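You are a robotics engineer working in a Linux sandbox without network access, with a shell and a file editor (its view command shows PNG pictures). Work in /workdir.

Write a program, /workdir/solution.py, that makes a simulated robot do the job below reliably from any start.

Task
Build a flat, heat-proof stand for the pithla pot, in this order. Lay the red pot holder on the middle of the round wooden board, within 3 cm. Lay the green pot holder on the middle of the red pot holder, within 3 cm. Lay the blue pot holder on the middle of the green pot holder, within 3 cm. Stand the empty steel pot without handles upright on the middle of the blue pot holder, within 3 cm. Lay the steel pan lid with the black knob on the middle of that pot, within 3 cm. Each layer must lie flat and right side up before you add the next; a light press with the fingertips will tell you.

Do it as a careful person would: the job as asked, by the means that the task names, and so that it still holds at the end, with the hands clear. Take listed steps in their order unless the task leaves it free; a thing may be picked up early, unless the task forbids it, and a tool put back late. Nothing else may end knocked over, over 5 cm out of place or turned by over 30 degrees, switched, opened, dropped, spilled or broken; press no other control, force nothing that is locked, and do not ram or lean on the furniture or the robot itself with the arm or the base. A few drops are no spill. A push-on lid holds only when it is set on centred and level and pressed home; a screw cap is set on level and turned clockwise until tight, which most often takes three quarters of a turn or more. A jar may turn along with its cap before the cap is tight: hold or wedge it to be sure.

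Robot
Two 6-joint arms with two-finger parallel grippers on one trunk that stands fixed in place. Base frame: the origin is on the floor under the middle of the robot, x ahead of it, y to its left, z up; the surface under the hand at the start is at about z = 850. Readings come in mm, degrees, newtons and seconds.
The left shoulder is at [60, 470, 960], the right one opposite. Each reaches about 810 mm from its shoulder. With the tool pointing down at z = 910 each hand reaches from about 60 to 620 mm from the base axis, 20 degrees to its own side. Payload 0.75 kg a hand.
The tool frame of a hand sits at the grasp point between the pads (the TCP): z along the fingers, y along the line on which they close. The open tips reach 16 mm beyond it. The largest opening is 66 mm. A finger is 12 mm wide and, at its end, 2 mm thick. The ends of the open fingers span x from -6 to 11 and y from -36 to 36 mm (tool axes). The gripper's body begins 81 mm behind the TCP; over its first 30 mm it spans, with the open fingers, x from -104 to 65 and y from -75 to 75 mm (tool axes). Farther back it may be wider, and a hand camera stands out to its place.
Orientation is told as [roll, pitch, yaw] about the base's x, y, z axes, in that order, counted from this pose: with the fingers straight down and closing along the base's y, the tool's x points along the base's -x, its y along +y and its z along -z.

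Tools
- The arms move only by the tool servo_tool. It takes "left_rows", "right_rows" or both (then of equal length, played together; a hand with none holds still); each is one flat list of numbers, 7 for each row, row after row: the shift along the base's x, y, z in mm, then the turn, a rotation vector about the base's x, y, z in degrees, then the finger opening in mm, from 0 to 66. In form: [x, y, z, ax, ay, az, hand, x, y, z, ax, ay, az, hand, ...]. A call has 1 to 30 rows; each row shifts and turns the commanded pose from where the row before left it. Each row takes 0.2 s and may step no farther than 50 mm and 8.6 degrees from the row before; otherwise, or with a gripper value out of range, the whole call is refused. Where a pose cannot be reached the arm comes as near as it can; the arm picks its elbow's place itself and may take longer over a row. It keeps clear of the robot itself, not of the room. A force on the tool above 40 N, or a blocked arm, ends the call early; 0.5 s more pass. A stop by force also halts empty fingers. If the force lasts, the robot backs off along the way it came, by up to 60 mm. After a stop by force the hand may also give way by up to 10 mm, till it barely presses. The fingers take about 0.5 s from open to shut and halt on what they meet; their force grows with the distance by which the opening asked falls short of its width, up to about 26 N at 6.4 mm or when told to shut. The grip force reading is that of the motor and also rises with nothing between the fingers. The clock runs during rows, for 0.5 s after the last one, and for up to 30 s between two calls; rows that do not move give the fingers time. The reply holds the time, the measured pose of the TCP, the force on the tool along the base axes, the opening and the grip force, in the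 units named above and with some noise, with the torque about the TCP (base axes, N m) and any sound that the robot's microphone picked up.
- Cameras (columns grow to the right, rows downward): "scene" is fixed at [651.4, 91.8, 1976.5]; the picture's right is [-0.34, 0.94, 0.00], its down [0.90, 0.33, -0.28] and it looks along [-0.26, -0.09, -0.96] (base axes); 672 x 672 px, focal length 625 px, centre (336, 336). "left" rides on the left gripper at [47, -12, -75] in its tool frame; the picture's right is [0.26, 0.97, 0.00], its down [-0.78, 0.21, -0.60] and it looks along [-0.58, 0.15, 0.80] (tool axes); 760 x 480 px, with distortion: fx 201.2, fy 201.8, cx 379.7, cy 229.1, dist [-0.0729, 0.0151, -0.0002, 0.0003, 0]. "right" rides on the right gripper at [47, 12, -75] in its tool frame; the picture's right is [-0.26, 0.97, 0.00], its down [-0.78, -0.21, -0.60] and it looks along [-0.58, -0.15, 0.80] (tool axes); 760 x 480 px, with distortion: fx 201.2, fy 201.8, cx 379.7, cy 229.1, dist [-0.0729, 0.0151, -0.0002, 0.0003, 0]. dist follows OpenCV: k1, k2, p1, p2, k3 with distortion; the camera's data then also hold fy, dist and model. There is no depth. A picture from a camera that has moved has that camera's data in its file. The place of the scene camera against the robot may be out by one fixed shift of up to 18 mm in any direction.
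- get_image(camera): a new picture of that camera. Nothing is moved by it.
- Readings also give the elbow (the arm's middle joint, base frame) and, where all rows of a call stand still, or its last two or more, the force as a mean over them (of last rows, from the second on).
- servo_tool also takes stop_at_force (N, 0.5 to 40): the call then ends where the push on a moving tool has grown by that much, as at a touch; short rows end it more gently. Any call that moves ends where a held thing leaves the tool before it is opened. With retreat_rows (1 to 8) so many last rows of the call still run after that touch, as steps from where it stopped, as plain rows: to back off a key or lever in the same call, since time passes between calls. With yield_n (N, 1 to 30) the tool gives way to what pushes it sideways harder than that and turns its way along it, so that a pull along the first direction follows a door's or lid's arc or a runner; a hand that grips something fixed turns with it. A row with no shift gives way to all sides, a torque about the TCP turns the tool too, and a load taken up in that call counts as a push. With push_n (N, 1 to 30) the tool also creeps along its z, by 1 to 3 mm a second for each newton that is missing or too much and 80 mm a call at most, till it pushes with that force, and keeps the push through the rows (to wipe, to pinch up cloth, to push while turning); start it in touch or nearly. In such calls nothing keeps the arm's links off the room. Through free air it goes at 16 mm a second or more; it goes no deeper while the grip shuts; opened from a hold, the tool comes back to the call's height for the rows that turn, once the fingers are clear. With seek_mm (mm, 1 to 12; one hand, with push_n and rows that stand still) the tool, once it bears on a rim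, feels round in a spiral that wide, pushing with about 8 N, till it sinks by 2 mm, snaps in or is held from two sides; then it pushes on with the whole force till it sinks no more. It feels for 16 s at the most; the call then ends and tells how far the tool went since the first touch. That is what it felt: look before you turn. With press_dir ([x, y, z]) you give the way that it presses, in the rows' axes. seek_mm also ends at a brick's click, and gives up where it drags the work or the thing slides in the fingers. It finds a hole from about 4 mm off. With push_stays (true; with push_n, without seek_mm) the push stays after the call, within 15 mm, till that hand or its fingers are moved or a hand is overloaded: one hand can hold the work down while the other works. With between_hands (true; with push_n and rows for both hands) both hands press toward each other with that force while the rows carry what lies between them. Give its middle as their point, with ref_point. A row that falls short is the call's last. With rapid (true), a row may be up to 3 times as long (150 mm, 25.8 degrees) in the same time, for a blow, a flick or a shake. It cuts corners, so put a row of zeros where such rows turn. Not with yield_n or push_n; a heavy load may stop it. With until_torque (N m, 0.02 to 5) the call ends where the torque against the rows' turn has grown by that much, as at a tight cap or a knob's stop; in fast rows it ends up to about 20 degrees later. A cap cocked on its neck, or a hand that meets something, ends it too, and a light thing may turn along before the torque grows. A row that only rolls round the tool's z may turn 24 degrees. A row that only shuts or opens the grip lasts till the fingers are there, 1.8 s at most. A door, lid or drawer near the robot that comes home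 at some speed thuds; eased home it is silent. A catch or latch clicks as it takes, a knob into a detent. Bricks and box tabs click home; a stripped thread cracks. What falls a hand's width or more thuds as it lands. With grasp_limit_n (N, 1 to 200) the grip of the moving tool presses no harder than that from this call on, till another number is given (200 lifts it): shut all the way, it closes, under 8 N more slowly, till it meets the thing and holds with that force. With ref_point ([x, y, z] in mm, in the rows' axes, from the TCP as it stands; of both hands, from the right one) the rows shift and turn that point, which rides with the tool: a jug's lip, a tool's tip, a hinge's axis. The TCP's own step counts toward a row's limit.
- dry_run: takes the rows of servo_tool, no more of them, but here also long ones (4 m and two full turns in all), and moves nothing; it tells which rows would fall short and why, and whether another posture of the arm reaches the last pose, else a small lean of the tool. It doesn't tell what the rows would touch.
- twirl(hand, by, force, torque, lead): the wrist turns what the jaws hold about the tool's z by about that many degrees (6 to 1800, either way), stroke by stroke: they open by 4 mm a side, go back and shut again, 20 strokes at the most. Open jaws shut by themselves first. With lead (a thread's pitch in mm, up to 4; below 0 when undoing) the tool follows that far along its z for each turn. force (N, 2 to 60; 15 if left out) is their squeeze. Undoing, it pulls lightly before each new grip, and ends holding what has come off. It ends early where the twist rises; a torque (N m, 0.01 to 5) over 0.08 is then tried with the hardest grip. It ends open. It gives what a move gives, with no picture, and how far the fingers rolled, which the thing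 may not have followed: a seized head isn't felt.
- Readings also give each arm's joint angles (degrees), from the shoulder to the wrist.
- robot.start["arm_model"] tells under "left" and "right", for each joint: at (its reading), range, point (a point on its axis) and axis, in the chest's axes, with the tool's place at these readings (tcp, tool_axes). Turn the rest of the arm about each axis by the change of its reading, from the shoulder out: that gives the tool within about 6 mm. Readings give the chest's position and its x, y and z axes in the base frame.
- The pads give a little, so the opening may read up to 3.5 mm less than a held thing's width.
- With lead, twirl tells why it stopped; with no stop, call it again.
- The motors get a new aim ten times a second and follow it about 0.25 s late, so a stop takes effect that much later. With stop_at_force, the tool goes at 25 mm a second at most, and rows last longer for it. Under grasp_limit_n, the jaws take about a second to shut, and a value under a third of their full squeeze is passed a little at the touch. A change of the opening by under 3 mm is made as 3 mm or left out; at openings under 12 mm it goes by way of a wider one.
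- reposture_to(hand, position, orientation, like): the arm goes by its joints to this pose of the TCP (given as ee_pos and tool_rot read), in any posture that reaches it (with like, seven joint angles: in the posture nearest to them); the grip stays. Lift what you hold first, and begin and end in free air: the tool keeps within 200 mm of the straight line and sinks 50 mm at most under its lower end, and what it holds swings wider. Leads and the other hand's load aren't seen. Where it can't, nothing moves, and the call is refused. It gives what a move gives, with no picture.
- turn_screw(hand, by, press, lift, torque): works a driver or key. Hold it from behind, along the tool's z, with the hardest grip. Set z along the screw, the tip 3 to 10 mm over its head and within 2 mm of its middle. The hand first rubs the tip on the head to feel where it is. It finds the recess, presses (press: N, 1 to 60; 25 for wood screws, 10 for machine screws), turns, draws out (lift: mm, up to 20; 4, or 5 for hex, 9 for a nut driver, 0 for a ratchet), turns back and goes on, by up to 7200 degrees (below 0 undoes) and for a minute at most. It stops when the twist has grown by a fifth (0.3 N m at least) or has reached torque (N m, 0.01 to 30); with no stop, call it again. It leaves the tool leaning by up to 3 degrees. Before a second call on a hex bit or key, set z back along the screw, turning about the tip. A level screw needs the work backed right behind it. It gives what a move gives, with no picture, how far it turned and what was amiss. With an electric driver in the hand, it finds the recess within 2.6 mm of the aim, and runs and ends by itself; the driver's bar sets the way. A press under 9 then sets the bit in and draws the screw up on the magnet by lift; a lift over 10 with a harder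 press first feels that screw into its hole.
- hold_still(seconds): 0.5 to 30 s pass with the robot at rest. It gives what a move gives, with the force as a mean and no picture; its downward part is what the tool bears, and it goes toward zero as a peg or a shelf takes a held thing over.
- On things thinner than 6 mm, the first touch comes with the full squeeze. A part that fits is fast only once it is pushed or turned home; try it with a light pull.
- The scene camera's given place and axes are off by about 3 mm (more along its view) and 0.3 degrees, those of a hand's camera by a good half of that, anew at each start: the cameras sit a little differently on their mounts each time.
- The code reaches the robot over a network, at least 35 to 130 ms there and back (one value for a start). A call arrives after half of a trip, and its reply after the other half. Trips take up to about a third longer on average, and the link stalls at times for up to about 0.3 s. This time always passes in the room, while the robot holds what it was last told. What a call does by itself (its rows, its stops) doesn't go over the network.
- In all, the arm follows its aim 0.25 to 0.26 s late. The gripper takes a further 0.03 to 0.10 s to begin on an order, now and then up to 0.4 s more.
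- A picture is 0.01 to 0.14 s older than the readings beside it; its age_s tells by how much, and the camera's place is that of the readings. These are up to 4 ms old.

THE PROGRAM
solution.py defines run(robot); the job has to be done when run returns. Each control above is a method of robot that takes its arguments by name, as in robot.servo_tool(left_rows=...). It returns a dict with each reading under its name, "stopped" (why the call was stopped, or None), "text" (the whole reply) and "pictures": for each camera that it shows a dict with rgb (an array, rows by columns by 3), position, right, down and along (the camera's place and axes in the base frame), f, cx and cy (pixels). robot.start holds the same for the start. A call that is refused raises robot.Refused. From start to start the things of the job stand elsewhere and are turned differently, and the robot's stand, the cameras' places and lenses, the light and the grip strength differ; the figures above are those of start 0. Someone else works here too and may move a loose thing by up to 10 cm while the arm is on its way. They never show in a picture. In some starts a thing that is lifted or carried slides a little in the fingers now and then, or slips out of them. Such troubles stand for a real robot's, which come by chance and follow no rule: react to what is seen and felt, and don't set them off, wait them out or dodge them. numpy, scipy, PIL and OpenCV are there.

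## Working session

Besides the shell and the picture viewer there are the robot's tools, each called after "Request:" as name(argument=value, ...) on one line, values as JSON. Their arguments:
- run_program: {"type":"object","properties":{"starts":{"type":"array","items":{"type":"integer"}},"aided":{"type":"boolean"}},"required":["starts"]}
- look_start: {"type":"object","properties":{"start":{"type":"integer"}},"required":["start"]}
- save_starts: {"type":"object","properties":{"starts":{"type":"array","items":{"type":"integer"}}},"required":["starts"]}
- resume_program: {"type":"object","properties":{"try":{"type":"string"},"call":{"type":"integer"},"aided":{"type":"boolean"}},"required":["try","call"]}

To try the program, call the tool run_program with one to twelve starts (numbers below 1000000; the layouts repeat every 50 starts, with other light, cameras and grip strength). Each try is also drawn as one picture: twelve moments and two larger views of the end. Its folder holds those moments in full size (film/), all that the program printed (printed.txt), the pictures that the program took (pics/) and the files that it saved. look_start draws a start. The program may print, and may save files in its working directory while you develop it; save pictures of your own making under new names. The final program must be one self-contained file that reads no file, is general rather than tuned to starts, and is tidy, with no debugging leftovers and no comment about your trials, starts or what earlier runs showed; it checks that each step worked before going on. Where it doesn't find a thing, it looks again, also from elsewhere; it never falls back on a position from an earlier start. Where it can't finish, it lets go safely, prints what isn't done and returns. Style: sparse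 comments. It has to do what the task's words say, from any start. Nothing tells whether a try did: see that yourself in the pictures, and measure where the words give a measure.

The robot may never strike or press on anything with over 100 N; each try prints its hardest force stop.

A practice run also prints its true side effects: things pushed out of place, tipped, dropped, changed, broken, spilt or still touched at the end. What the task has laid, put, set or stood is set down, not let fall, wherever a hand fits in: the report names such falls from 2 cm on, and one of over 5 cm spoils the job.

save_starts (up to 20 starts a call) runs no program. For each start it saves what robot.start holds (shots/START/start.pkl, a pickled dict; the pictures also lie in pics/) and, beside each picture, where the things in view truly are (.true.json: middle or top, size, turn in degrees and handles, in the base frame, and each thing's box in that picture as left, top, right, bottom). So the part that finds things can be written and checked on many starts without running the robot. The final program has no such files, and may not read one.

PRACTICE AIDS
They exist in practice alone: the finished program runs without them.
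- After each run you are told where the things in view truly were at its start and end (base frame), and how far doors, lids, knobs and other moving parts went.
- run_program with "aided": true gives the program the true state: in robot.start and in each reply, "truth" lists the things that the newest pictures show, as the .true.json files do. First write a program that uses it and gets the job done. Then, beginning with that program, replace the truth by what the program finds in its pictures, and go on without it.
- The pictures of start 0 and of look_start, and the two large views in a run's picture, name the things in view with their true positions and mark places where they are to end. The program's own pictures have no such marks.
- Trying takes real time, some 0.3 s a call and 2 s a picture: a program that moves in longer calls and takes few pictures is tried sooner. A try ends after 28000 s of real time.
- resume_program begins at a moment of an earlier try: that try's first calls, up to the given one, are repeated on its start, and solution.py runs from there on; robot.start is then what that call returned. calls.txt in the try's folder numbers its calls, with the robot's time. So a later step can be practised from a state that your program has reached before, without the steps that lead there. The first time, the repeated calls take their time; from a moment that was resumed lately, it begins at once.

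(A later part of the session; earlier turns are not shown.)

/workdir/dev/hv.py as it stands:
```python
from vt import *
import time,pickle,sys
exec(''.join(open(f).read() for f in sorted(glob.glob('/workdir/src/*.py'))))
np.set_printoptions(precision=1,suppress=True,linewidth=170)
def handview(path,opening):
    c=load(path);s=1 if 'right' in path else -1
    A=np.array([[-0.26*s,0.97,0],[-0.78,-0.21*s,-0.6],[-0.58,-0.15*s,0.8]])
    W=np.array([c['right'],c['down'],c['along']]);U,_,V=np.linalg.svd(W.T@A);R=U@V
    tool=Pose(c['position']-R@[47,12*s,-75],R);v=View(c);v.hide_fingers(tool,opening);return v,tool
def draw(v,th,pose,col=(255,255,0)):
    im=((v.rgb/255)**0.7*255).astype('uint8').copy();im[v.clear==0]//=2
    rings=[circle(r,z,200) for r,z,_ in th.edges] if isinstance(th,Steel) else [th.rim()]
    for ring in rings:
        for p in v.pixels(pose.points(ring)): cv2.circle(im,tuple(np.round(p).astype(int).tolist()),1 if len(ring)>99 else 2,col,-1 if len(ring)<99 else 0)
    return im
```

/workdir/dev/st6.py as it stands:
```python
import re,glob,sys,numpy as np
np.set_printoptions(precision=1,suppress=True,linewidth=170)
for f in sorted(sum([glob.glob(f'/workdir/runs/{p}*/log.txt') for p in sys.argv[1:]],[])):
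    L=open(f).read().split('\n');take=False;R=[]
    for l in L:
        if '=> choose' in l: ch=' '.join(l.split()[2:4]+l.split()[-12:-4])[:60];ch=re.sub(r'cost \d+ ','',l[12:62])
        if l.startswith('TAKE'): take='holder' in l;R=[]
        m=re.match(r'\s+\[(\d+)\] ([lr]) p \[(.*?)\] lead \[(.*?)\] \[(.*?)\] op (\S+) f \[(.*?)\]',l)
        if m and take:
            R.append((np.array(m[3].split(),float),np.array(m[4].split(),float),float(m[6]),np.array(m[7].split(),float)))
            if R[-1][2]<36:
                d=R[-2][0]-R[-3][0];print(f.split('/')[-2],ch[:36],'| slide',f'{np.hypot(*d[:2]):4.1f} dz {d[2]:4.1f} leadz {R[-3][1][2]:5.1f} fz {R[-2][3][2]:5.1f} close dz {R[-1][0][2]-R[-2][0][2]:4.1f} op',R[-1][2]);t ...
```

Request:
run_program(starts=[24,22,17,16,9,25,28,30,32,33,35,37], aided=true)

```text
start 24: the program ran to its end; ended at 328 s after 321 calls; force stops 0; side effects: none; picture: runs/016_start24/film.png
truly, at the start (base frame, mm): pot holder middle [332.0, 446.0, 856.0], turned 161.0 degrees; round rolling board middle [370.0, 120.0, 861.0], turned -90.0 degrees; pot holder middle [315.0, -154.0, 856.0], turned 178.0 degrees; pot holder middle [323.0, -435.0, 856.0], turned -89.0 degrees; small steel pot middle [570.0, -182.0, 894.0], turned -99.0 degrees; steel pan lid middle [590.0, 340.0, 870.0], turned -90.0 degrees
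truly, at the end (base frame, mm): pot holder middle [368.0, 113.0, 878.0], turned 139.0 degrees; round rolling board middle [372.0, 118.0, 861.0], turned -89.0 degrees; pot holder middle [374.0, 112.0, 888.0], turned 166.0 degrees; pot holder middle [374.0, 114.0, 899.0], turned 135.0 degrees; small steel pot middle [373.0, 109.0, 947.0], turned -88.0 degrees; steel pan lid middle [371.0, 116.0, 1011.0], turned -91.0 degrees
truly, parts that move: top brown cabinet drawer slides from 0 (shut) to 575 (open) mm: 0 at the start, 0 to 0 on the way, 0 at the end; second brown cabinet drawer slides from 0 (shut) to 575 (open) mm: 0 at the start, 0 to 0 on the way, 0 at the end
[19] choose red p left cost 1 lean 0 camx -1.0 stack [368.1 115.3 878. ]
[80] choose green right cost 7 lean 15 camx 1.0 stack [367.6 116.6 888.5]
[142] choose blue  right cost 9 lean 15 camx -1.0 stack [373.6 114.5 899. ]
[216] choose steel right cost 10 lean 30 camx 0.7 stack [371.7 111.2 991.5]
[266] choose pan l left cost 2 lean 20 camx -0.7 stack [369.6 101.5 992.5]
Done: each layer lies flat on the middle of the one below.

start 22: the program ran to its end; ended at 379 s after 380 calls; force stops 0; side effects: none; picture: runs/016_start22/film.png
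truly, at the start (base frame, mm): pot holder middle [320.0, 353.0, 856.0], turned 97.0 degrees; round rolling board middle [370.0, 120.0, 861.0], turned -90.0 degrees; pot holder middle [382.0, -138.0, 856.0], turned 89.0 degrees; pot holder middle [374.0, -355.0, 856.0], turned 5.0 degrees; small steel pot middle [598.0, -130.0, 894.0], turned -164.0 degrees; steel pan lid middle [590.0, 340.0, 870.0], turned -90.0 degrees; top brown cabinet drawer middle [521.0, 150.0, 728.0], slid to 0.0 (shut 0.0, open 575.0); chopped coriander bowl middle [655.0, -340.0, 868.0], turned -90.0 degrees
truly, at the end (base frame, mm): pot holder middle [360.0, 118.0, 878.0], turned 88.0 degrees; round rolling board middle [370.0, 120.0, 861.0], turned -90.0 degrees; pot holder middle [363.0, 109.0, 888.0], turned 147.0 degrees; pot holder middle [365.0, 101.0, 899.0], turned 179.0 degrees; small steel pot middle [364.0, 113.0, 947.0], turned -165.0 degrees; steel pan lid middle [366.0, 115.0, 1011.0], turned -89.0 degrees; chopped green chilli bowl middle [340.0, -590.0, 868.0], turned -90.0 degrees
truly, parts that move: top brown cabinet drawer slides from 0 (shut) to 575 (open) mm: 0 at the start, 0 to 0 on the way, 0 at the end; second brown cabinet drawer slides from 0 (shut) to 575 (open) mm: 0 at the start, 0 to 0 on the way, 0 at the end
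[20] choose red p left cost 4 lean 0 camx -1.0 stack [367.7 128.5 878. ]
[91] choose green right cost 9 lean 15 camx 1.0 stack [365.5 135.3 888.5]
[154] choose blue  right cost 10 lean 15 camx -1.0 stack [359.7 130.5 899. ]
[214] choose steel right cost 10 lean 12 camx 0.5 relay [320. -80. 938.]
[254] choose steel left cost 2 lean 12 camx 1.0 stack [358.3 122.1 991.5]
[322] choose pan l left cost 2 lean 20 camx -0.8 stack [360.4 121.3 992.5]
Done: each layer lies flat on the middle of the one below.

start 17: the program ran to its end; ended at 463 s after 450 calls; force stops 0; side effects: none; picture: runs/016_start17/film.png
truly, at the start (base frame, mm): pot holder middle [327.0, 367.0, 856.0], turned -13.0 degrees; round rolling board middle [370.0, 120.0, 861.0], turned -90.0 degrees; pot holder middle [350.0, -120.0, 856.0], turned -90.0 degrees; pot holder middle [335.0, -337.0, 856.0], turned -92.0 degrees; small steel pot middle [554.0, -198.0, 894.0], turned 1.0 degrees; steel pan lid middle [590.0, 340.0, 870.0], turned -90.0 degrees; top brown cabinet drawer middle [521.0, 150.0, 728.0], slid to 0.0 (shut 0.0, open 575.0)
truly, at the end (base frame, mm): pot holder middle [360.0, 134.0, 878.0], turned -9.0 degrees; round rolling board middle [370.0, 120.0, 861.0], turned -90.0 degrees; pot holder middle [360.0, 129.0, 888.0], turned 19.0 degrees; pot holder middle [363.0, 122.0, 899.0], turned 148.0 degrees; small steel pot middle [357.0, 118.0, 947.0], turned 5.0 degrees; steel pan lid middle [356.0, 118.0, 1011.0], turned -89.0 degrees
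truly, parts that move: top brown cabinet drawer slides from 0 (shut) to 575 (open) mm: 0 at the start, 0 to 0 on the way, 0 at the end; second brown cabinet drawer slides from 0 (shut) to 575 (open) mm: 0 at the start, 0 to 0 on the way, 0 at the end
[20] choose red p left cost 1 lean 0 camx -1.0 stack [367.4 105.1 878. ]
[85] choose green right cost 15 lean 0 camx -1.0 relay [ 320. -140.  856.]
[144] choose green left cost 7 lean 15 camx -1.0 stack [365.9 105.9 888.5]
[214] choose blue  right cost 15 lean 0 camx -1.0 relay [ 380. -320.  856.]
[258] choose blue  right cost 8 lean 15 camx 1.0 stack [360.9 118.4 899. ]
[330] choose steel right cost 10 lean 30 camx 0.7 stack [358.5 117.8 991.5]
[398] choose pan l left cost 2 lean 20 camx -0.8 stack [355.9 109.1 992.5]
Done: each layer lies flat on the middle of the one below.

start 16: the program ran to its end; ended at 389 s after 368 calls; force stops 0; side effects: none; picture: runs/016_start16/film.png
truly, at the start (base frame, mm): pot holder middle [404.0, 484.0, 856.0], turned 91.0 degrees; round rolling board middle [369.0, 127.0, 861.0], turned -89.0 degrees; pot holder middle [400.0, -120.0, 856.0], turned -90.0 degrees; pot holder middle [420.0, -319.0, 856.0], turned -92.0 degrees; small steel pot middle [708.0, -156.0, 894.0], turned 99.0 degrees; steel pan lid middle [640.0, 340.0, 870.0], turned -90.0 degrees; top brown cabinet drawer middle [571.0, 150.0, 728.0], slid to 0.0 (shut 0.0, open 575.0)
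truly, at the end (base frame, mm): pot holder middle [359.0, 121.0, 878.0], turned 86.0 degrees; round rolling board middle [369.0, 125.0, 861.0], turned -88.0 degrees; pot holder middle [364.0, 116.0, 888.0], turned 145.0 degrees; pot holder middle [369.0, 116.0, 899.0], turned -179.0 degrees; small steel pot middle [365.0, 117.0, 947.0], turned 134.0 degrees; steel pan lid middle [365.0, 119.0, 1011.0], turned -90.0 degrees
truly, parts that move: top brown cabinet drawer slides from 0 (shut) to 575 (open) mm: 0 at the start, 0 to 0 on the way, 0 at the end; second brown cabinet drawer slides from 0 (shut) to 575 (open) mm: 0 at the start, 0 to 0 on the way, 0 at the end
[17] choose red p left cost 1 lean 0 camx 1.0 stack [374.  121.6 878. ]
[82] choose green right cost 21 lean 15 camx -1.0 relay [ 440. -100.  856.]
[129] choose green right cost 9 lean 15 camx 1.0 stack [382.  124.1 888.5]
Trying again: the green pot holder is not where it was
[137] choose green right cost 8 lean 15 camx 1.0 stack [370.8 123.9 888.5]
[196] choose blue  right cost 10 lean 15 camx -1.0 stack [365.1 120.5 899. ]
[263] choose steel right cost 49 lean 30 camx 0.5 stack [366.4 116.7 991.5]
[314] choose pan l left cost 3 lean 20 camx -0.9 stack [366.2 111.1 992.5]
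Done: each layer lies flat on the middle of the one below.

start 9: the program ran to its end; ended at 463 s after 444 calls; force stops 0; side effects: none; picture: runs/016_start9/film.png
truly, at the start (base frame, mm): pot holder middle [346.0, 357.0, 856.0], turned 2.0 degrees; round rolling board middle [420.0, 120.0, 861.0], turned -90.0 degrees; pot holder middle [363.0, -110.0, 856.0], turned -92.0 degrees; pot holder middle [371.0, -328.0, 856.0], turned 95.0 degrees; small steel pot middle [665.0, -120.0, 894.0], turned 94.0 degrees; steel pan lid middle [640.0, 340.0, 870.0], turned -90.0 degrees; top brown cabinet drawer middle [571.0, 150.0, 728.0], slid to 0.0 (shut 0.0, open 575.0)
truly, at the end (base frame, mm): pot holder middle [418.0, 131.0, 878.0], turned 8.0 degrees; round rolling board middle [420.0, 120.0, 861.0], turned -90.0 degrees; pot holder middle [418.0, 125.0, 888.0], turned 37.0 degrees; pot holder middle [419.0, 120.0, 899.0], turned 73.0 degrees; small steel pot middle [420.0, 117.0, 947.0], turned 106.0 degrees; steel pan lid middle [415.0, 117.0, 1011.0], turned -90.0 degrees
truly, parts that move: top brown cabinet drawer slides from 0 (shut) to 575 (open) mm: 0 at the start, 0 to 0 on the way, 0 at the end; second brown cabinet drawer slides from 0 (shut) to 575 (open) mm: 0 at the start, 0 to 0 on the way, 0 at the end; pot cupboard drawer slides from 0 (shut) to 575 (open) mm: 0 at the start, 0 to 0 on the way, 0 at the end
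[19] choose red p left cost 1 lean 0 camx -1.0 stack [414.8 114.1 878. ]
[79] choose green right cost 16 lean 0 camx -1.0 relay [ 360. -120.  856.]
[121] choose green left cost 7 lean 15 camx 1.0 stack [418.  113.8 888.5]
[195] choose blue  right cost 14 lean 0 camx 1.0 relay [ 360. -120.  856.]
[231] choose blue  left cost 8 lean 15 camx 1.0 stack [421.3 120.1 899. ]
[298] choose steel right cost 22 lean 30 camx 0.5 relay [360. -80. 938.]
[334] choose steel left cost 4 lean 20 camx 0.9 stack [418.6 120.2 991.5]
[393] choose pan l left cost 4 lean 20 camx -0.8 stack [416.4 114.7 992.5]
Done: each layer lies flat on the middle of the one below.

start 25: the program ran to its end; ended at 512 s after 519 calls; force stops 0; side effects: none; picture: runs/016_start25/film.png
truly, at the start (base frame, mm): pot holder middle [339.0, 465.0, 856.0], turned -82.0 degrees; round rolling board middle [331.0, 207.0, 861.0], turned -88.0 degrees; pot holder middle [324.0, -131.0, 856.0], turned 98.0 degrees; pot holder middle [385.0, -430.0, 856.0], turned -89.0 degrees; small steel pot middle [599.0, -125.0, 894.0], turned -70.0 degrees; steel pan lid middle [621.0, 328.0, 870.0], turned -177.0 degrees; top brown cabinet drawer middle [521.0, 150.0, 728.0], slid to 0.0 (shut 0.0, open 575.0)
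truly, at the end (base frame, mm): pot holder middle [367.0, 171.0, 878.0], turned -74.0 degrees; round rolling board middle [367.0, 166.0, 861.0], turned -87.0 degrees; pot holder middle [362.0, 171.0, 888.0], turned 23.0 degrees; pot holder middle [364.0, 170.0, 899.0], turned 70.0 degrees; small steel pot middle [360.0, 169.0, 947.0], turned -72.0 degrees; steel pan lid middle [355.0, 172.0, 1011.0], turned -147.0 degrees
truly, parts that move: top brown cabinet drawer slides from 0 (shut) to 575 (open) mm: 0 at the start, 0 to 0 on the way, 0 at the end; second brown cabinet drawer slides from 0 (shut) to 575 (open) mm: 0 at the start, 0 to 0 on the way, 0 at the end
[20] choose red p left cost 1 lean 0 camx -1.0 stack [358.  167.5 878. ]
[83] choose green right cost 9 lean 0 camx -1.0 relay [320. -80. 856.]
[125] choose green left cost 2 lean 0 camx 1.0 stack [363.  164.6 888.5]
Trying again: the left arm was stopped: stopped in row 5 (left hand): the held thing left the tool; the commanded pose is now the measured one
[150] choose green left cost 7 lean 15 camx 1.0 stack [362.9 164.7 888.5]
[217] choose blue  right cost 10 lean 0 camx -1.0 relay [320. -80. 856.]
[273] choose blue  left cost 3 lean 0 camx -1.0 stack [365.8 168.5 899. ]
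[349] choose steel right cost 10 lean 12 camx 0.5 relay [320. -80. 938.]
[395] choose steel left cost 2 lean 12 camx 1.0 stack [360.8 174.4 991.5]
[464] choose pan l left cost 3 lean 20 camx -0.9 stack [356.3 171.5 992.5]
Done: each layer lies flat on the middle of the one below.

start 28: the program ran to its end; ended at 74 s after 58 calls; force stops 1, the hardest at 50 N; side effects: pot holder is still touched; picture: runs/016_start28/film.png
truly, at the start (base frame, mm): pot holder middle [318.0, 323.0, 856.0], turned 73.0 degrees; round rolling board middle [370.0, 70.0, 861.0], turned -90.0 degrees; pot holder middle [309.0, -173.0, 856.0], turned -86.0 degrees; pot holder middle [467.0, -389.0, 856.0], turned -86.0 degrees; small steel pot middle [546.0, -145.0, 894.0], turned 84.0 degrees; steel pan lid middle [590.0, 290.0, 870.0], turned -90.0 degrees; top brown cabinet drawer middle [521.0, 100.0, 728.0], slid to 0.0 (shut 0.0, open 575.0)
truly, at the end (base frame, mm): pot holder middle [133.0, 159.0, 1065.0], turned 9.0 degrees; round rolling board middle [370.0, 70.0, 861.0], turned -90.0 degrees; pot holder middle [309.0, -173.0, 856.0], turned -86.0 degrees; pot holder middle [467.0, -389.0, 856.0], turned -86.0 degrees; small steel pot middle [546.0, -145.0, 894.0], turned 84.0 degrees; steel pan lid middle [590.0, 290.0, 870.0], turned -90.0 degrees
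truly, parts that move: top brown cabinet drawer slides from 0 (shut) to 575 (open) mm: 0 at the start, 0 to 0 on the way, 0 at the end; tap spout turns from 0 (shut) to 60 (open) degrees: 0 at the start, 0 to 0 on the way, 0 at the end; big burner knob turns from 0 (shut) to 170 (open) degrees: 0 at the start, 0 to 0 on the way, 0 at the end
[19] choose red p left cost 3 lean 0 camx 1.0 stack [374.9  66.7 878. ]
Trying again: the left arm was stopped: stopped in row 1 (left hand): the force on the tool passed its limit at 50 N (the readings are from after the stop); the commanded pose is now the measured one
Stopped: the red pot holder was not found. Not in place: red pot holder, green pot holder, blue pot holder, steel pot, pan lid.

start 30: the program ran to its end; ended at 516 s after 480 calls; force stops 0; side effects: none; picture: runs/016_start30/film.png
truly, at the start (base frame, mm): pot holder middle [333.0, 451.0, 856.0], turned -14.0 degrees; round rolling board middle [370.0, 170.0, 861.0], turned -90.0 degrees; pot holder middle [371.0, -90.0, 856.0], turned 93.0 degrees; pot holder middle [392.0, -360.0, 856.0], turned 175.0 degrees; small steel pot middle [605.0, -115.0, 894.0], turned -122.0 degrees; steel pan lid middle [590.0, 390.0, 870.0], turned -90.0 degrees; chopped coriander bowl middle [655.0, -290.0, 868.0], turned -90.0 degrees; chopped green chilli bowl middle [340.0, -540.0, 868.0], turned -90.0 degrees
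truly, at the end (base frame, mm): pot holder middle [358.0, 183.0, 878.0], turned -25.0 degrees; round rolling board middle [370.0, 170.0, 861.0], turned -90.0 degrees; pot holder middle [356.0, 184.0, 888.0], turned 33.0 degrees; pot holder middle [355.0, 177.0, 899.0], turned 71.0 degrees; small steel pot middle [355.0, 178.0, 947.0], turned -100.0 degrees; steel pan lid middle [349.0, 182.0, 1011.0], turned -91.0 degrees; chopped green chilli bowl middle [340.0, -540.0, 868.0], turned -90.0 degrees
truly, parts that move: top brown cabinet drawer slides from 0 (shut) to 575 (open) mm: 0 at the start, 0 to 0 on the way, 0 at the end; second brown cabinet drawer slides from 0 (shut) to 575 (open) mm: 0 at the start, 0 to 0 on the way, 0 at the end
[19] choose red p left cost 0 lean 0 camx -1.0 stack [371.  160.1 878. ]
[83] choose green right cost 12 lean 0 camx -1.0 relay [ 380. -100.  856.]
[127] choose green left cost 7 lean 15 camx 1.0 stack [369.4 166.9 888.5]
[197] choose blue  right cost 18 lean 15 camx 1.0 relay [380. -80. 856.]
Trying again: the blue pot holder is not where it was
[207] choose blue  right cost 19 lean 15 camx -1.0 relay [380. -80. 856.]
[256] choose blue  left cost 7 lean 0 camx 1.0 stack [364.8 169.3 899. ]
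[325] choose steel right cost 12 lean 20 camx 0.7 relay [360. -80. 938.]
[363] choose steel left cost 4 lean 12 camx 0.9 stack [359.2 173.  991.5]
[419] choose pan l left cost 2 lean 20 camx -0.9 stack [356.  174.1 992.5]
Done: each layer lies flat on the middle of the one below.

start 32: the program ran to its end; ended at 332 s after 326 calls; force stops 0; side effects: none; picture: runs/016_start32/film.png
truly, at the start (base frame, mm): pot holder middle [353.0, 362.0, 856.0], turned 179.0 degrees; round rolling board middle [370.0, 70.0, 861.0], turned -90.0 degrees; pot holder middle [320.0, -179.0, 856.0], turned -176.0 degrees; pot holder middle [304.0, -406.0, 856.0], turned 94.0 degrees; small steel pot middle [631.0, -188.0, 894.0], turned -86.0 degrees; steel pan lid middle [590.0, 290.0, 870.0], turned -90.0 degrees; top brown cabinet drawer middle [521.0, 100.0, 728.0], slid to 0.0 (shut 0.0, open 575.0)
truly, at the end (base frame, mm): pot holder middle [363.0, 70.0, 878.0], turned 121.0 degrees; round rolling board middle [370.0, 70.0, 861.0], turned -90.0 degrees; pot holder middle [367.0, 68.0, 888.0], turned 148.0 degrees; pot holder middle [367.0, 67.0, 899.0], turned 150.0 degrees; small steel pot middle [368.0, 68.0, 947.0], turned -57.0 degrees; steel pan lid middle [367.0, 73.0, 1011.0], turned -88.0 degrees
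truly, parts that move: top brown cabinet drawer slides from 0 (shut) to 575 (open) mm: 0 at the start, 0 to 0 on the way, 0 at the end; second brown cabinet drawer slides from 0 (shut) to 575 (open) mm: 0 at the start, 0 to 0 on the way, 0 at the end; pot cupboard drawer slides from 0 (shut) to 575 (open) mm: 0 at the start, 0 to 0 on the way, 0 at the end
[21] choose red p left cost 1 lean 0 camx -1.0 stack [370.3  76.7 878. ]
[85] choose green right cost 4 lean 0 camx 1.0 stack [368.4  79.8 888.5]
[151] choose blue  right cost 20 lean 15 camx 1.0 relay [ 400. -300.  856.]
Trying again: the blue pot holder is not where it was
[160] choose blue  right cost 20 lean 0 camx 1.0 stack [369.3  80.  899. ]
[229] choose steel right cost 4 lean 20 camx 0.5 stack [367.2  73.2 991.5]
[275] choose pan l left cost 3 lean 20 camx -0.7 stack [368.1  70.5 992.5]
Done: each layer lies flat on the middle of the one below.

start 33: the program ran to its end; ended at 496 s after 480 calls; force stops 0; side effects: none; picture: runs/016_start33/film.png
truly, at the start (base frame, mm): pot holder middle [333.0, 447.0, 856.0], turned 100.0 degrees; round rolling board middle [370.0, 170.0, 861.0], turned -90.0 degrees; pot holder middle [350.0, -70.0, 856.0], turned -90.0 degrees; pot holder middle [380.0, -332.0, 856.0], turned 92.0 degrees; small steel pot middle [592.0, -126.0, 894.0], turned 14.0 degrees; steel pan lid middle [590.0, 390.0, 870.0], turned -90.0 degrees; top brown cabinet drawer middle [521.0, 200.0, 728.0], slid to 0.0 (shut 0.0, open 575.0)
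truly, at the end (base frame, mm): pot holder middle [359.0, 175.0, 878.0], turned 105.0 degrees; round rolling board middle [370.0, 170.0, 861.0], turned -90.0 degrees; pot holder middle [376.0, 181.0, 888.0], turned 30.0 degrees; pot holder middle [376.0, 175.0, 899.0], turned 72.0 degrees; small steel pot middle [378.0, 174.0, 947.0], turned 18.0 degrees; steel pan lid middle [376.0, 174.0, 1011.0], turned -92.0 degrees; chopped green chilli bowl middle [340.0, -540.0, 868.0], turned -90.0 degrees
truly, parts that move: top brown cabinet drawer slides from 0 (shut) to 575 (open) mm: 0 at the start, 0 to 0 on the way, 0 at the end; second brown cabinet drawer slides from 0 (shut) to 575 (open) mm: 0 at the start, 0 to 0 on the way, 0 at the end
[22] choose red p left cost 7 lean 0 camx 1.0 stack [367.2 167.2 878. ]
Trying again: the red pot holder is not in the fingers
[55] choose red p left cost 4 lean 0 camx 1.0 stack [368.6 164.7 878. ]
[119] choose green right cost 14 lean 15 camx -1.0 relay [340. -80. 856.]
[159] choose green left cost 3 lean 0 camx 1.0 stack [377.4 161.8 888.5]
[222] choose blue  right cost 10 lean 0 camx 1.0 relay [340. -80. 856.]
[265] choose blue  left cost 4 lean 0 camx -1.0 stack [377.6 160.  899. ]
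[335] choose steel right cost 8 lean 12 camx 0.5 relay [320. -80. 938.]
[370] choose steel left cost 2 lean 12 camx 0.9 stack [374.6 168.1 991.5]
[426] choose pan l left cost 3 lean 20 camx -0.9 stack [373.6 165.8 992.5]
Done: each layer lies flat on the middle of the one below.

start 35: the program ran to its end; ended at 395 s after 354 calls; force stops 0; side effects: none; picture: runs/016_start35/film.png
truly, at the start (base frame, mm): pot holder middle [320.0, 348.0, 856.0], turned -96.0 degrees; round rolling board middle [370.0, 120.0, 861.0], turned -90.0 degrees; pot holder middle [343.0, -132.0, 856.0], turned 91.0 degrees; pot holder middle [364.0, -354.0, 856.0], turned 88.0 degrees; small steel pot middle [611.0, -48.0, 894.0], turned 80.0 degrees; steel pan lid middle [590.0, 340.0, 870.0], turned -90.0 degrees; chopped coriander bowl middle [655.0, -340.0, 868.0], turned -90.0 degrees
truly, at the end (base frame, mm): pot holder middle [372.0, 127.0, 878.0], turned -59.0 degrees; round rolling board middle [370.0, 120.0, 861.0], turned -90.0 degrees; pot holder middle [360.0, 121.0, 888.0], turned 145.0 degrees; pot holder middle [359.0, 126.0, 899.0], turned 118.0 degrees; small steel pot middle [361.0, 122.0, 947.0], turned 93.0 degrees; steel pan lid middle [359.0, 124.0, 1011.0], turned -92.0 degrees
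truly, parts that move: top brown cabinet drawer slides from 0 (shut) to 575 (open) mm: 0 at the start, 0 to 0 on the way, 0 at the end; second brown cabinet drawer slides from 0 (shut) to 575 (open) mm: 0 at the start, 0 to 0 on the way, 0 at the end
[19] choose red p left cost 1 lean 0 camx -1.0 stack [363.3 120.1 878. ]
[80] choose green right cost 9 lean 15 camx 1.0 stack [368.9 132.  888.5]
[144] choose blue  right cost 14 lean 0 camx -1.0 relay [ 340. -120.  856.]
[185] choose blue  left cost 8 lean 15 camx -1.0 stack [371.  129.2 899. ]
[248] choose steel right cost 13 lean 30 camx 0.7 stack [363.1 133.2 991.5]
[298] choose pan l left cost 2 lean 20 camx -0.9 stack [360.1 125.2 992.5]
Done: each layer lies flat on the middle of the one below.

start 37: the program ran to its end; ended at 419 s after 385 calls; force stops 0; side effects: none; picture: runs/016_start37/film.png
truly, at the start (base frame, mm): pot holder middle [328.0, 413.0, 856.0], turned 105.0 degrees; round rolling board middle [331.0, 112.0, 861.0], turned 94.0 degrees; pot holder middle [336.0, -127.0, 856.0], turned -93.0 degrees; pot holder middle [311.0, -352.0, 856.0], turned -88.0 degrees; small steel pot middle [577.0, -28.0, 894.0], turned -119.0 degrees; steel pan lid middle [590.0, 340.0, 870.0], turned -90.0 degrees; top brown cabinet drawer middle [521.0, 150.0, 728.0], slid to 0.0 (shut 0.0, open 575.0)
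truly, at the end (base frame, mm): pot holder middle [324.0, 112.0, 878.0], turned 104.0 degrees; round rolling board middle [331.0, 112.0, 861.0], turned 94.0 degrees; pot holder middle [328.0, 113.0, 888.0], turned 159.0 degrees; pot holder middle [331.0, 116.0, 899.0], turned 130.0 degrees; small steel pot middle [330.0, 114.0, 947.0], turned -107.0 degrees; steel pan lid middle [332.0, 120.0, 1011.0], turned -92.0 degrees
truly, parts that move: top brown cabinet drawer slides from 0 (shut) to 575 (open) mm: 0 at the start, 0 to 0 on the way, 0 at the end; second brown cabinet drawer slides from 0 (shut) to 575 (open) mm: 0 at the start, 0 to 0 on the way, 0 at the end
[20] choose red p left cost 5 lean 0 camx 1.0 stack [337.4 116.6 878. ]
[79] choose green right cost 15 lean 0 camx -1.0 relay [ 400. -120.  856.]
[125] choose green right cost 7 lean 15 camx 1.0 stack [334.  121.9 888.5]
[196] choose blue  right cost 9 lean 15 camx -1.0 stack [338.5 124.  899. ]
[261] choose steel right cost 11 lean 30 camx 0.7 stack [336.5 121.6 991.5]
[312] choose pan l left cost 2 lean 20 camx -0.9 stack [334.  117.4 992.5]
Trying again: the left arm was stopped: stopped in row 3 (left hand): the held thing left the tool; the commanded pose is now the measured one
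[326] choose pan l left cost 2 lean 20 camx -0.8 stack [334.  117.4 992.5]
Done: each layer lies flat on the middle of the one below.
```

```bash
cd /workdir; awk '/choose red/{c++} c>=1' runs/016_start28/log.txt | cut -c1-200 | head -70; ls runs/016_start28/pics | grep png | tr '\n' ' '
```

```text
  => choose red p left cost 3 lean 0 camx 1.0 stack [374.9  66.7 878. ]
TAKE red pot holder
  [20] l p [263.6 343.  952. ] lead [  0.9  -0.8 -11.5] [1.2 0.3 0.6] op 43.7 f [-1.8 -0.4  7.2] [277.6  58.6 -17.8] 
SIGHT red pot holder
  [21] PIC 4 left truth [318.0, 323.0, 856.0] yaw 73.0 tilt 0 z [850.0, 862.0]
  => sight bias [ 0.8 -1.  -6.5] twist [-0.6 -1.2 -2.7]
  [22] l p [232.8 351.1 918. ] lead [ -1.1  -1.5 -12. ] [1.6 1.  0.3] op 43.7 f [1.5 0.8 3.8] [263.9  61.9 -21.3] 
SIGHT red pot holder
  [23] PIC 5 left truth [318.0, 323.0, 856.0] yaw 73.0 tilt 0 z [850.0, 862.0]
  => sight bias [ 1.7 -1.2 -5.4] twist [-1.  -1.  -2.7]
  [24] l p [228.  350.3 894.7] lead [  0.8  -1.2 -11.3] [ 1.6  0.5 -0. ] op 43.7 f [0.5 1.  7. ] [250.6  57.1 -22.5] 
SIGHT red pot holder
  [25] PIC 6 left truth [318.0, 323.0, 856.0] yaw 73.0 tilt 0 z [850.0, 862.0]
  => sight bias [ 1.7 -0.9 -3.8] twist [-1.3 -0.8 -2.4]
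  [26] l p [230.5 350.2 878.5] lead [  0.1  -1.  -12. ] [ 1.4  0.1 -0. ] op 43.7 f [0.6 0.  7. ] [243.3  52.7 -22.3] 
  [27] l p [230.4 350.4 876.1] lead [ -0.1  -1.2 -11.1] [ 1.4  0.1 -0. ] op 43.7 f [1.3 0.2 7.7] [242.   52.1 -22.3] 
  [28] l p [230.4 350.3 874.1] lead [ -0.3  -1.1 -10.6] [ 1.4  0.1 -0. ] op 43.7 f [ 0.4 -0.5  8.7] [241.1  51.6 -22.3] 
  [29] l p [230.4 350.2 873.4] lead [ -0.6  -1.  -11.4] [ 1.4  0.1 -0. ] op 43.7 f [0.7 0.5 7.9] [240.8  51.4 -22.3] 
  [30] l p [229.6 350.4 871.3] lead [ -0.1  -1.1 -10.8] [1.4 0.1 0.2] op 43.7 f [ 0.5 -0.9  7.7] [239.1  50.8 -22.2] 
  [31] l p [229.6 350.6 870.2] lead [  0.   -1.3 -11.2] [1.4 0.1 0.2] op 43.7 f [ 0.8 -0.3  8.6] [238.5  50.5 -22.2] 
  [32] l p [229.4 350.6 868.9] lead [  0.4  -1.5 -11.4] [1.4 0.1 0.2] op 43.7 f [ 0.3 -0.2  8.5] [237.8  50.2 -22.2] 
  [33] l p [229.7 350.6 867.6] lead [  0.3  -1.6 -11.6] [1.4 0.  0.2] op 43.7 f [ 1.3 -0.2  8.3] [237.7  49.9 -22.1] 
  [34] l p [229.7 350.5 866.7] lead [  0.4  -1.6 -12.2] [1.4 0.1 0.2] op 43.7 f [ 0.3  0.8 14.5] [237.   49.6 -22.2] 
  [35] l p [229.8 350.6 866.6] lead [  0.4  -1.8 -13.6] [1.3 0.1 0.1] op 44.1 f [-2.1  1.4 21.3] [237.1  49.6 -22.5] 
  [36] l p [229.7 350.7 866.6] lead [ 0.5 -1.9 -9.9] [1.3 0.1 0.1] op 43.7 f [-1.5  0.4  8.6] [237.   49.6 -22.5] 
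  [37] l p [229.8 350.6 866.6] lead [ 4.2 -3.  -9.9] [1.3 0.  0.1] op 43.7 f [-13.3   5.9   9. ] [237.4  49.7 -22.4] 
  [38] l p [230.3 350.5 866.6] lead [ 7.5 -4.1 -9.9] [ 1.1 -0.5 -0.3] op 43.7 f [-20.2   9.7  15.6] [239.7  50.3 -22.5] 
  [39] l p [230.9 350.3 866.3] lead [10.7 -5.  -9.6] [ 0.8 -1.1 -1. ] op 43.7 f [-28.9  11.7  21.9] [241.9  50.8 -22.8] 
  [40] l p [232.9 354.4 866.6] lead [0. 0. 0.] [0. 0. 0.] op 35.7 f [ 0.8 -4.   2.5] [242.7  51.2 -22.7] stopped in row 1 (left hand): the force on the tool passed its limit at 50 N (the readings are 
TROUBLE take the left arm was stopped: stopped in row 1 (left hand): the force on the tool passed its limit at 50 N (the readings are from after the stop); the commanded pose is now the measured one
TROUBLE lay the left arm was stopped: stopped in row 1 (left hand): the force on the tool passed its limit at 50 N (the readings are from after the stop); the commanded pose is now the measured one
RECOVER
LET_GO
  [41] l p [233.7 355.9 928.9] lead [ 1.1 -3.4  7.6] [-1.2 -0.8  0. ] op 17.5 f [ 1.2 -1.8 -9.6] [279.2  67.7 -22.4] 
SURVEY
  [42] l p [ 122.   251.8 1069. ] lead [-2.  -1.8  1. ] [ 0.   0.3 -0.5] op 17.5 f [-1.5  9.1 -8.9] [383.1  92.2   0.1] 
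  [43] PIC 7 scene truth [134.0, 159.0, 1064.0] yaw 9.0 tilt 4 z [1048.0, 1081.0]
SEEK red pot holder
  [44] PIC 8 scene truth [134.0, 159.0, 1065.0] yaw 9.0 tilt 4 z [1048.0, 1081.0]
  [45] l p [ 272.9  217.9 1127.8] lead [-0.8 -0.7  2.2] [-0.2  0.4  0.3] op 17.5 f [ -9.1   9.3 -10.9] [493.9 102.2   0.3] 
  [46] PIC 9 left truth [324.0, 139.0, 1124.0] yaw 33.0 tilt 4 z [1107.0, 1140.0]
  [47] l p [ 378.6  384.1 1127.5] lead [0.2 0.5 2.5] [-0.5 -0.1  0.5] op 17.5 f [-12.8   2.5 -11.9] [494.4 102.5   0.2] 
  [48] PIC 10 left truth [466.0, 348.0, 1122.0] yaw 68.0 tilt 4 z [1107.0, 1137.0]
  [49] l p [ 371.1  581.4 1129.5] lead [-1.   1.5  0.5] [-0.3 -0.1  0.4] op 17.5 f [-11.5  -5.  -10.8] [495.7 102.7  -0. ] 
  [50] PIC 11 left truth [464.0, 602.0, 1124.0] yaw 103.0 tilt 4 z [1109.0, 1139.0]
  [51] l p [ 121.3  253.8 1070. ] lead [-1.3 -3.8  0. ] [-0.3  0.3 -0.1] op 17.5 f [-2.3  9.6 -6. ] [383.3  92.7   0.4] 
  [52] r p [ 269.3 -217.2 1132.5] lead [ 2.8 -0.  -2.5] [-0.7 -0.8 -0.4] op 66.1 f [-10.5 -10.4 -13.2] [496.4 103.2  -0.4] 
  [53] PIC 12 right truth [133.0, 160.0, 1064.0] yaw 9.0 tilt 4 z [1049.0, 1080.0]
  [54] r p [ 376.5 -386.1 1132.3] lead [ 2.3  1.5 -2.3] [-1.1 -0.6 -0.2] op 66.1 f [-14.1  -2.3 -12.5] [496.5 103.5  -0.8] 
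  [55] PIC 13 right truth [133.0, 160.0, 1065.0] yaw 9.0 tilt 4 z [1050.0, 1080.0]
  [56] r p [ 367.9 -581.5 1131.2] lead [ 2.2 -1.4 -1.2] [-1.  -0.2 -0.1] op 66.1 f [-12.7   5.8 -11.5] [496.1 103.5  -0.3] 
  [57] PIC 14 right truth [133.0, 159.0, 1065.0] yaw 9.0 tilt 4 z [1050.0, 1080.0]
  [58] r p [ 119.8 -254.  1070.9] lead [ 0.2  4.  -0.9] [ 0.1 -1.2  0.6] op 66.1 f [ -1.  -10.9  -8.1] [384.1  93.1  -0.8] 
RECOVER
000_left.png 000_right.png 000_scene.png 004_scene.png 007_left.png 023_scene.png 025_left.png 028_left.png 030_left.png 051_scene.png 052_scene.png 054_left.png 057_left.png 059_left.png 063_right.png 066_right.png 068_right.png 
```

```bash
cd /workdir; awk '/choose red/{c++} c==1' runs/016_start33/log.txt | cut -c1-200 | head -50; cd dev; python3 th4.py 016_start30 016_start32 016_start16 | grep TROUBLE; python3 st6.py 016
```

```text
  => choose red p left cost 7 lean 0 camx 1.0 stack [367.2 167.2 878. ]
TAKE red pot holder
  [23] l p [279.4 441.5 952.7] lead [ 1.9 -1.2 -8.6] [0.5 0.6 0.8] op 43.6 f [-1.5 -2.3  7.5] [266.5  60.7 -22.8] 
SIGHT red pot holder
  [24] PIC 4 left truth [333.0, 447.0, 856.0] yaw 100.0 tilt 0 z [850.0, 862.0]
  => sight bias [-2.6 -4.2 -7.2] twist [-1.5 -0.4 -1.3]
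  [25] l p [242.4 430.3 918.4] lead [ 0.2 -1.2 -8.8] [ 0.7  1.5 -0.1] op 43.6 f [1.6 1.6 3.7] [243.7  62.6 -27. ] 
SIGHT red pot holder
  [26] PIC 5 left truth [349.0, 497.0, 856.0] yaw 100.0 tilt 0 z [850.0, 862.0]
  => sight bias [-19.4 -15.6  -7.8] twist [-1.9 -0.2 -0.9]
  [27] l p [255.7 440.3 898.3] lead [ 1.9  0.2 -9.3] [ 0.7  0.9 -0.1] op 43.6 f [-1.2 -0.9  7. ] [243.3  57.7 -22.6] 
SIGHT red pot holder
  [28] PIC 6 left truth [355.0, 514.0, 856.0] yaw 100.0 tilt 0 z [850.0, 862.0]
  => sight bias [-27.  -21.   -7.7] twist [-2.1 -0.2 -1.8]
  [29] l p [261.4 448.9 894.3] lead [ 7.3 -0.2 -5.5] [ 0.8 -0.1  0.2] op 43.6 f [-10.3  -0.1  -0.3] [245.7  56.7 -20.8] 
  [30] l p [267.4 449.6 894.4] lead [ 6.7 -1.4 -5.6] [ 0.6 -0.2 -0. ] op 43.6 f [-10.2   2.9   0.7] [248.3  55.9 -21.6] 
SIGHT red pot holder
  [31] PIC 7 left truth [355.0, 514.0, 856.0] yaw 100.0 tilt 0 z [850.0, 862.0]
  => sight bias [-24.1 -24.4  -7. ] twist [-2.4 -0.3 -1.5]
  [32] l p [268.4 452.9 894.9] lead [ 4.6 -0.1 -2.3] [ 0.5 -0.2 -0.2] op 43.6 f [ 2.  -2.  -7.9] [248.7  55.8 -20.7] 
SIGHT red pot holder
  [33] PIC 8 left truth [355.0, 514.0, 856.0] yaw 100.0 tilt 0 z [850.0, 862.0]
  => sight bias [-21.  -27.3  -6.3] twist [-2.5 -0.4 -1.8]
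  [34] l p [268.  458.6 888.4] lead [ 1.5  0.7 -8.7] [ 0.7  0.8 -0.3] op 43.6 f [-0.6 -2.3  7.6] [241.8  53.4 -19.4] 
  [35] l p [265.4 460.6 882.6] lead [ 1.  -0.5 -9.2] [0.8 1.1 0.1] op 43.6 f [ 0.6 -2.2  7.8] [238.5  52.6 -18.4] 
  [36] l p [265.3 460.5 880.3] lead [ 0.9 -1.  -8.4] [0.8 0.9 0.1] op 43.6 f [ 0.6 -2.1  8. ] [237.9  52.2 -18.5] 
  [37] l p [265.2 460.5 879.3] lead [ 0.8 -1.5 -8.9] [0.8 0.9 0.1] op 43.6 f [-0.3 -1.3  8.2] [237.3  51.9 -18.6] 
  [38] l p [264.7 460.4 877.8] lead [ 1.2 -1.9 -8.9] [0.8 0.9 0.1] op 43.6 f [0.6 0.9 8.3] [236.2  51.5 -18.6] 
  [39] l p [264.4 459.9 876.2] lead [ 1.6 -1.9 -8.8] [0.8 0.8 0.1] op 43.6 f [1.3 2.2 7.9] [235.4  51.2 -18.7] 
  [40] l p [264.7 459.7 874.9] lead [ 1.5 -1.9 -9. ] [0.8 0.8 0.1] op 43.6 f [0.7 1.2 8.2] [235.1  50.8 -18.8] 
  [41] l p [264.8 459.3 872.4] lead [ 1.6 -1.7 -8. ] [0.9 0.9 0.1] op 43.6 f [-0.1  1.5  8.3] [233.6  50.1 -18.9] 
  [42] l p [264.7 459.1 871.3] lead [ 1.7 -1.4 -8.4] [0.9 0.9 0.1] op 43.6 f [0.4 0.6 8.1] [233.   49.8 -18.9] 
  [43] l p [264.6 459.2 870.3] lead [ 1.9 -1.3 -8.9] [0.9 0.9 0.2] op 43.6 f [ 1.3 -0.8  8.6] [232.4  49.5 -18.8] 
  [44] l p [265.2 459.  868.6] lead [ 1.5 -1.  -8.7] [0.9 0.8 0.2] op 43.6 f [-1.2 -0.6  7.1] [232.5  49.1 -18.9] 
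  [45] l p [265.1 459.1 866.8] lead [ 1.5 -0.9 -8.4] [0.9 0.8 0.1] op 43.6 f [ 1.8 -2.6  6.1] [231.6  48.6 -19. ] 
  [46] l p [265.4 459.2 866.3] lead [ 1.1 -0.8 -9.4] [0.9 0.9 0.1] op 43.5 f [-1.6 -2.2 13.2] [231.3  48.4 -19. ] 
  [47] l p [265.3 459.3 866.3] lead [ 1.2 -0.9 -5.7] [0.9 0.8 0.1] op 43.8 f [ 0.8 -1.2 -2. ] [231.5  48.5 -18.9] 
  [48] l p [265.2 460.4 866.3] lead [ 5.2 -1.3 -5.7] [1.  0.5 0.2] op 43.7 f [-10.5   0.1   0. ] [232.2  48.8 -18.3] 
  [49] l p [266.9 460.2 866.5] lead [ 7.5 -0.4 -5.9] [0.8 0.1 0.6] op 43.6 f [-16.7  -1.8   7.3] [235.1  49.2 -18.1] 
  [50] l p [270.5 460.8 866.4] lead [ 7.8 -0.3 -5.8] [1.  0.  0.5] op 43.6 f [-12.3  -1.2   1.2] [238.5  49.2 -17.7] 
  [51] l p [272.4 461.6 866.4] lead [ 5.9 -1.1 -5.8] [0.8 0.3 0.1] op 0.0 f [-9.6 -0.3  3.1] [239.3  48.9 -18.2] 
TROUBLE take the red pot holder is not in the fingers
TROUBLE lay the red pot holder is not in the fingers
RECOVER
LET_GO
  [52] l p [272.  464.7 866.8] lead [ 6.3 -4.2 -6.2] [0.2 0.2 0. ] op 43.1 f [-1.5  5.7  2. ] [239.4  49.2 -18.5] 
  [53] l p [267.8 464.9 935.8] lead [ 4.6 -0.8  1. ] [ 0.4 -1.  -0.1] op 44.2 f [  1.9  -1.6 -10. ] [275.8  67.  -16.7] 
SURVEY
  [54] l p [ 119.   254.2 1073.1] lead [ 1.  -4.2 -3.1] [ 0.4 -0.5 -0.5] op 44.2 f [-1.   9.5 -8.6] [384.4  93.    0.3] 
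  [55] PIC 9 scene truth [355.0, 514.0, 856.0] yaw 100.0 tilt 0 z [850.0, 862.0]
016_start16/pics/155_right.png gre 2 cov 0.36 share 0.44 n 346 loop 0 shift 32.0 TROUBLE
016_start30/pics/229_right.png blu 3 cov 0.25 share 0.78 n 246 loop 90 shift 1.1 TROUBLE
016_start32/pics/178_right.png blu 3 cov 0.17 share 0.94 n 168 loop 86 shift 1.7 TROUBLE
016_start16 red p left lean 0 camx 1.0 stack [37 | slide  1.6 dz -0.1 leadz  -7.4 fz  16.2 close dz  0.0 op 17.2
016_start16 green right lean 15 camx -1.0 relay  | slide  2.7 dz  0.3 leadz  -1.9 fz   6.0 close dz -0.2 op 17.4
016_start16 green right lean 15 camx 1.0 stack [ | slide  2.5 dz  0.0 leadz  -1.7 fz   2.3 close dz -0.3 op 17.2
016_start16 blue  right lean 15 camx -1.0 stack  | slide  3.6 dz  0.3 leadz  -2.3 fz   8.0 close dz -0.3 op 17.2
016_start17 red p left lean 0 camx -1.0 stack [3 | slide  3.9 dz -0.1 leadz  -6.7 fz   8.6 close dz  0.1 op 17.2
016_start17 green right lean 0 camx -1.0 relay [ | slide  1.6 dz  0.3 leadz  -2.0 fz   9.4 close dz -0.6 op 17.2
016_start17 green left lean 15 camx -1.0 stack [ | slide  4.1 dz -0.1 leadz  -2.0 fz   1.9 close dz  0.0 op 17.2
016_start17 blue  right lean 0 camx -1.0 relay [ | slide  4.1 dz  0.0 leadz  -3.5 fz   5.9 close dz -0.1 op 17.2
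016_start17 blue  right lean 15 camx 1.0 stack [ | slide  3.1 dz  0.1 leadz  -4.3 fz   6.3 close dz  0.1 op 17.2
016_start22 red p left lean 0 camx -1.0 stack [3 | slide  1.6 dz  0.2 leadz  -7.7 fz   3.2 close dz -0.1 op 16.9
016_start22 green right lean 15 camx 1.0 stack [ | slide  4.5 dz  0.6 leadz  -4.0 fz  -0.1 close dz  0.0 op 17.1
016_start22 blue  right lean 15 camx -1.0 stack  | slide  3.6 dz  0.2 leadz  -4.6 fz   5.2 close dz -0.3 op 17.1
016_start24 red p left lean 0 camx -1.0 stack [3 | slide  4.1 dz  0.3 leadz  -4.1 fz   6.1 close dz  0.0 op 17.1
016_start24 green right lean 15 camx 1.0 stack [ | slide  4.2 dz -0.1 leadz  -5.2 fz   1.6 close dz  0.2 op 17.1
016_start24 blue  right lean 15 camx -1.0 stack  | slide  4.4 dz  0.0 leadz  -4.9 fz   6.6 close dz  0.0 op 17.1
016_start25 red p left lean 0 camx -1.0 stack [3 | slide  3.9 dz  0.0 leadz  -6.9 fz   5.2 close dz -0.2 op 17.1
016_start25 green right lean 0 camx -1.0 relay [ | slide  2.5 dz  0.1 leadz  -5.0 fz   3.8 close dz  0.0 op 17.1
016_start25 green left lean 0 camx 1.0 stack [36 | slide  4.0 dz -0.6 leadz  -2.7 fz  -0.6 close dz  0.5 op 17.1
016_start25 green left lean 15 camx 1.0 stack [3 | slide  4.0 dz -0.1 leadz  -4.6 fz  -0.6 close dz -0.2 op 17.1
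016_start25 blue  right lean 0 camx -1.0 relay [ | slide  2.9 dz  0.0 leadz  -2.1 fz   7.4 close dz  0.0 op 17.1
016_start25 blue  left lean 0 camx -1.0 stack [3 | slide  3.2 dz  0.2 leadz  -4.2 fz  -0.9 close dz -0.1 op 17.1
016_start28 red p left lean 0 camx 1.0 stack [37 | slide  0.6 dz -0.3 leadz  -9.9 fz  21.9 close dz  0.3 op 35.7
016_start30 red p left lean 0 camx -1.0 stack [3 | slide  2.6 dz  0.1 leadz  -6.1 fz   6.9 close dz -0.1 op 17.1
016_start30 green right lean 0 camx -1.0 relay [ | slide  4.1 dz -0.1 leadz  -4.5 fz  -1.2 close dz -0.1 op 17.1
016_start30 green left lean 15 camx 1.0 stack [3 | slide  4.3 dz  0.0 leadz  -2.1 fz   1.2 close dz -0.1 op 17.2
016_start30 blue  right lean 15 camx -1.0 relay  | slide  3.7 dz -0.2 leadz  -6.1 fz   0.6 close dz  0.4 op 17.1
016_start30 blue  left lean 0 camx 1.0 stack [36 | slide  4.0 dz -0.1 leadz  -2.4 fz  -1.6 close dz  0.0 op 17.1
016_start32 red p left lean 0 camx -1.0 stack [3 | slide  4.4 dz  0.2 leadz  -7.2 fz   5.7 close dz -0.3 op 17.2
016_start32 green right lean 0 camx 1.0 stack [3 | slide  2.7 dz  0.2 leadz  -5.7 fz   8.9 close dz -0.5 op 17.3
016_start32 blue  right lean 0 camx 1.0 stack [3 | slide  4.0 dz -0.1 leadz  -4.7 fz   1.3 close dz  0.1 op 15.3
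016_start33 red p left lean 0 camx 1.0 stack [36 | slide  3.6 dz -0.1 leadz  -5.9 fz   1.2 close dz  0.0 op 0.0
016_start33 red p left lean 0 camx 1.0 stack [36 | slide  2.3 dz  0.1 leadz  -5.1 fz   8.8 close dz  0.0 op 17.2
016_start33 green right lean 15 camx -1.0 relay  | slide  3.2 dz -0.1 leadz  -2.1 fz   5.9 close dz  0.0 op 17.2
016_start33 green left lean 0 camx 1.0 stack [37 | slide  4.2 dz  0.1 leadz  -1.9 fz   1.0 close dz  0.1 op 17.3
016_start33 blue  right lean 0 camx 1.0 relay [3 | slide  2.7 dz  0.2 leadz  -6.9 fz   8.2 close dz -0.2 op 17.3
016_start33 blue  left lean 0 camx -1.0 stack [3 | slide  3.8 dz  0.0 leadz  -2.5 fz   0.5 close dz  0.0 op 17.1
016_start35 red p left lean 0 camx -1.0 stack [3 | slide  4.1 dz  0.2 leadz  -4.3 fz   4.1 close dz -0.1 op 17.3
016_start35 green right lean 15 camx 1.0 stack [ | slide  4.7 dz  0.2 leadz  -3.7 fz   1.1 close dz -0.2 op 17.3
016_start35 blue  right lean 0 camx -1.0 relay [ | slide  1.1 dz -0.2 leadz  -5.1 fz  12.7 close dz  0.2 op 17.3
016_start35 blue  left lean 15 camx -1.0 stack [ | slide  3.3 dz  0.2 leadz  -1.9 fz   1.1 close dz -0.1 op 17.3
016_start37 red p left lean 0 camx 1.0 stack [33 | slide  3.0 dz  0.0 leadz  -5.6 fz  13.7 close dz -0.2 op 17.4
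016_start37 green right lean 0 camx -1.0 relay [ | slide  3.0 dz  0.0 leadz  -5.4 fz   8.5 close dz  0.1 op 17.2
016_start37 green right lean 15 camx 1.0 stack [ | slide  0.1 dz  0.0 leadz  -6.6 fz   7.5 close dz -0.2 op 17.4
016_start37 blue  right lean 15 camx -1.0 stack  | slide  3.1 dz  0.0 leadz  -6.8 fz   6.0 close dz -0.4 op 17.2
016_start9 red p left lean 0 camx -1.0 stack [4 | slide  9.9 dz -0.1 leadz  -6.7 fz   1.0 close dz  0.2 op 17.2
016_start9 green right lean 0 camx -1.0 relay [ | slide  2.6 dz  0.0 leadz  -2.1 fz   8.6 close dz  0.2 op 17.2
016_start9 green left lean 15 camx 1.0 stack [4 | slide  5.6 dz  0.5 leadz  -1.9 fz  -1.2 close dz -0.3 op 17.2
016_start9 blue  right lean 0 camx 1.0 relay [  | slide  3.1 dz  0.0 leadz  -7.1 fz  12.5 close dz -0.1 op 17.2
016_start9 blue  left lean 15 camx 1.0 stack [4 | slide  4.8 dz -0.1 leadz  -2.8 fz   1.5 close dz  0.0 op 17.2
```

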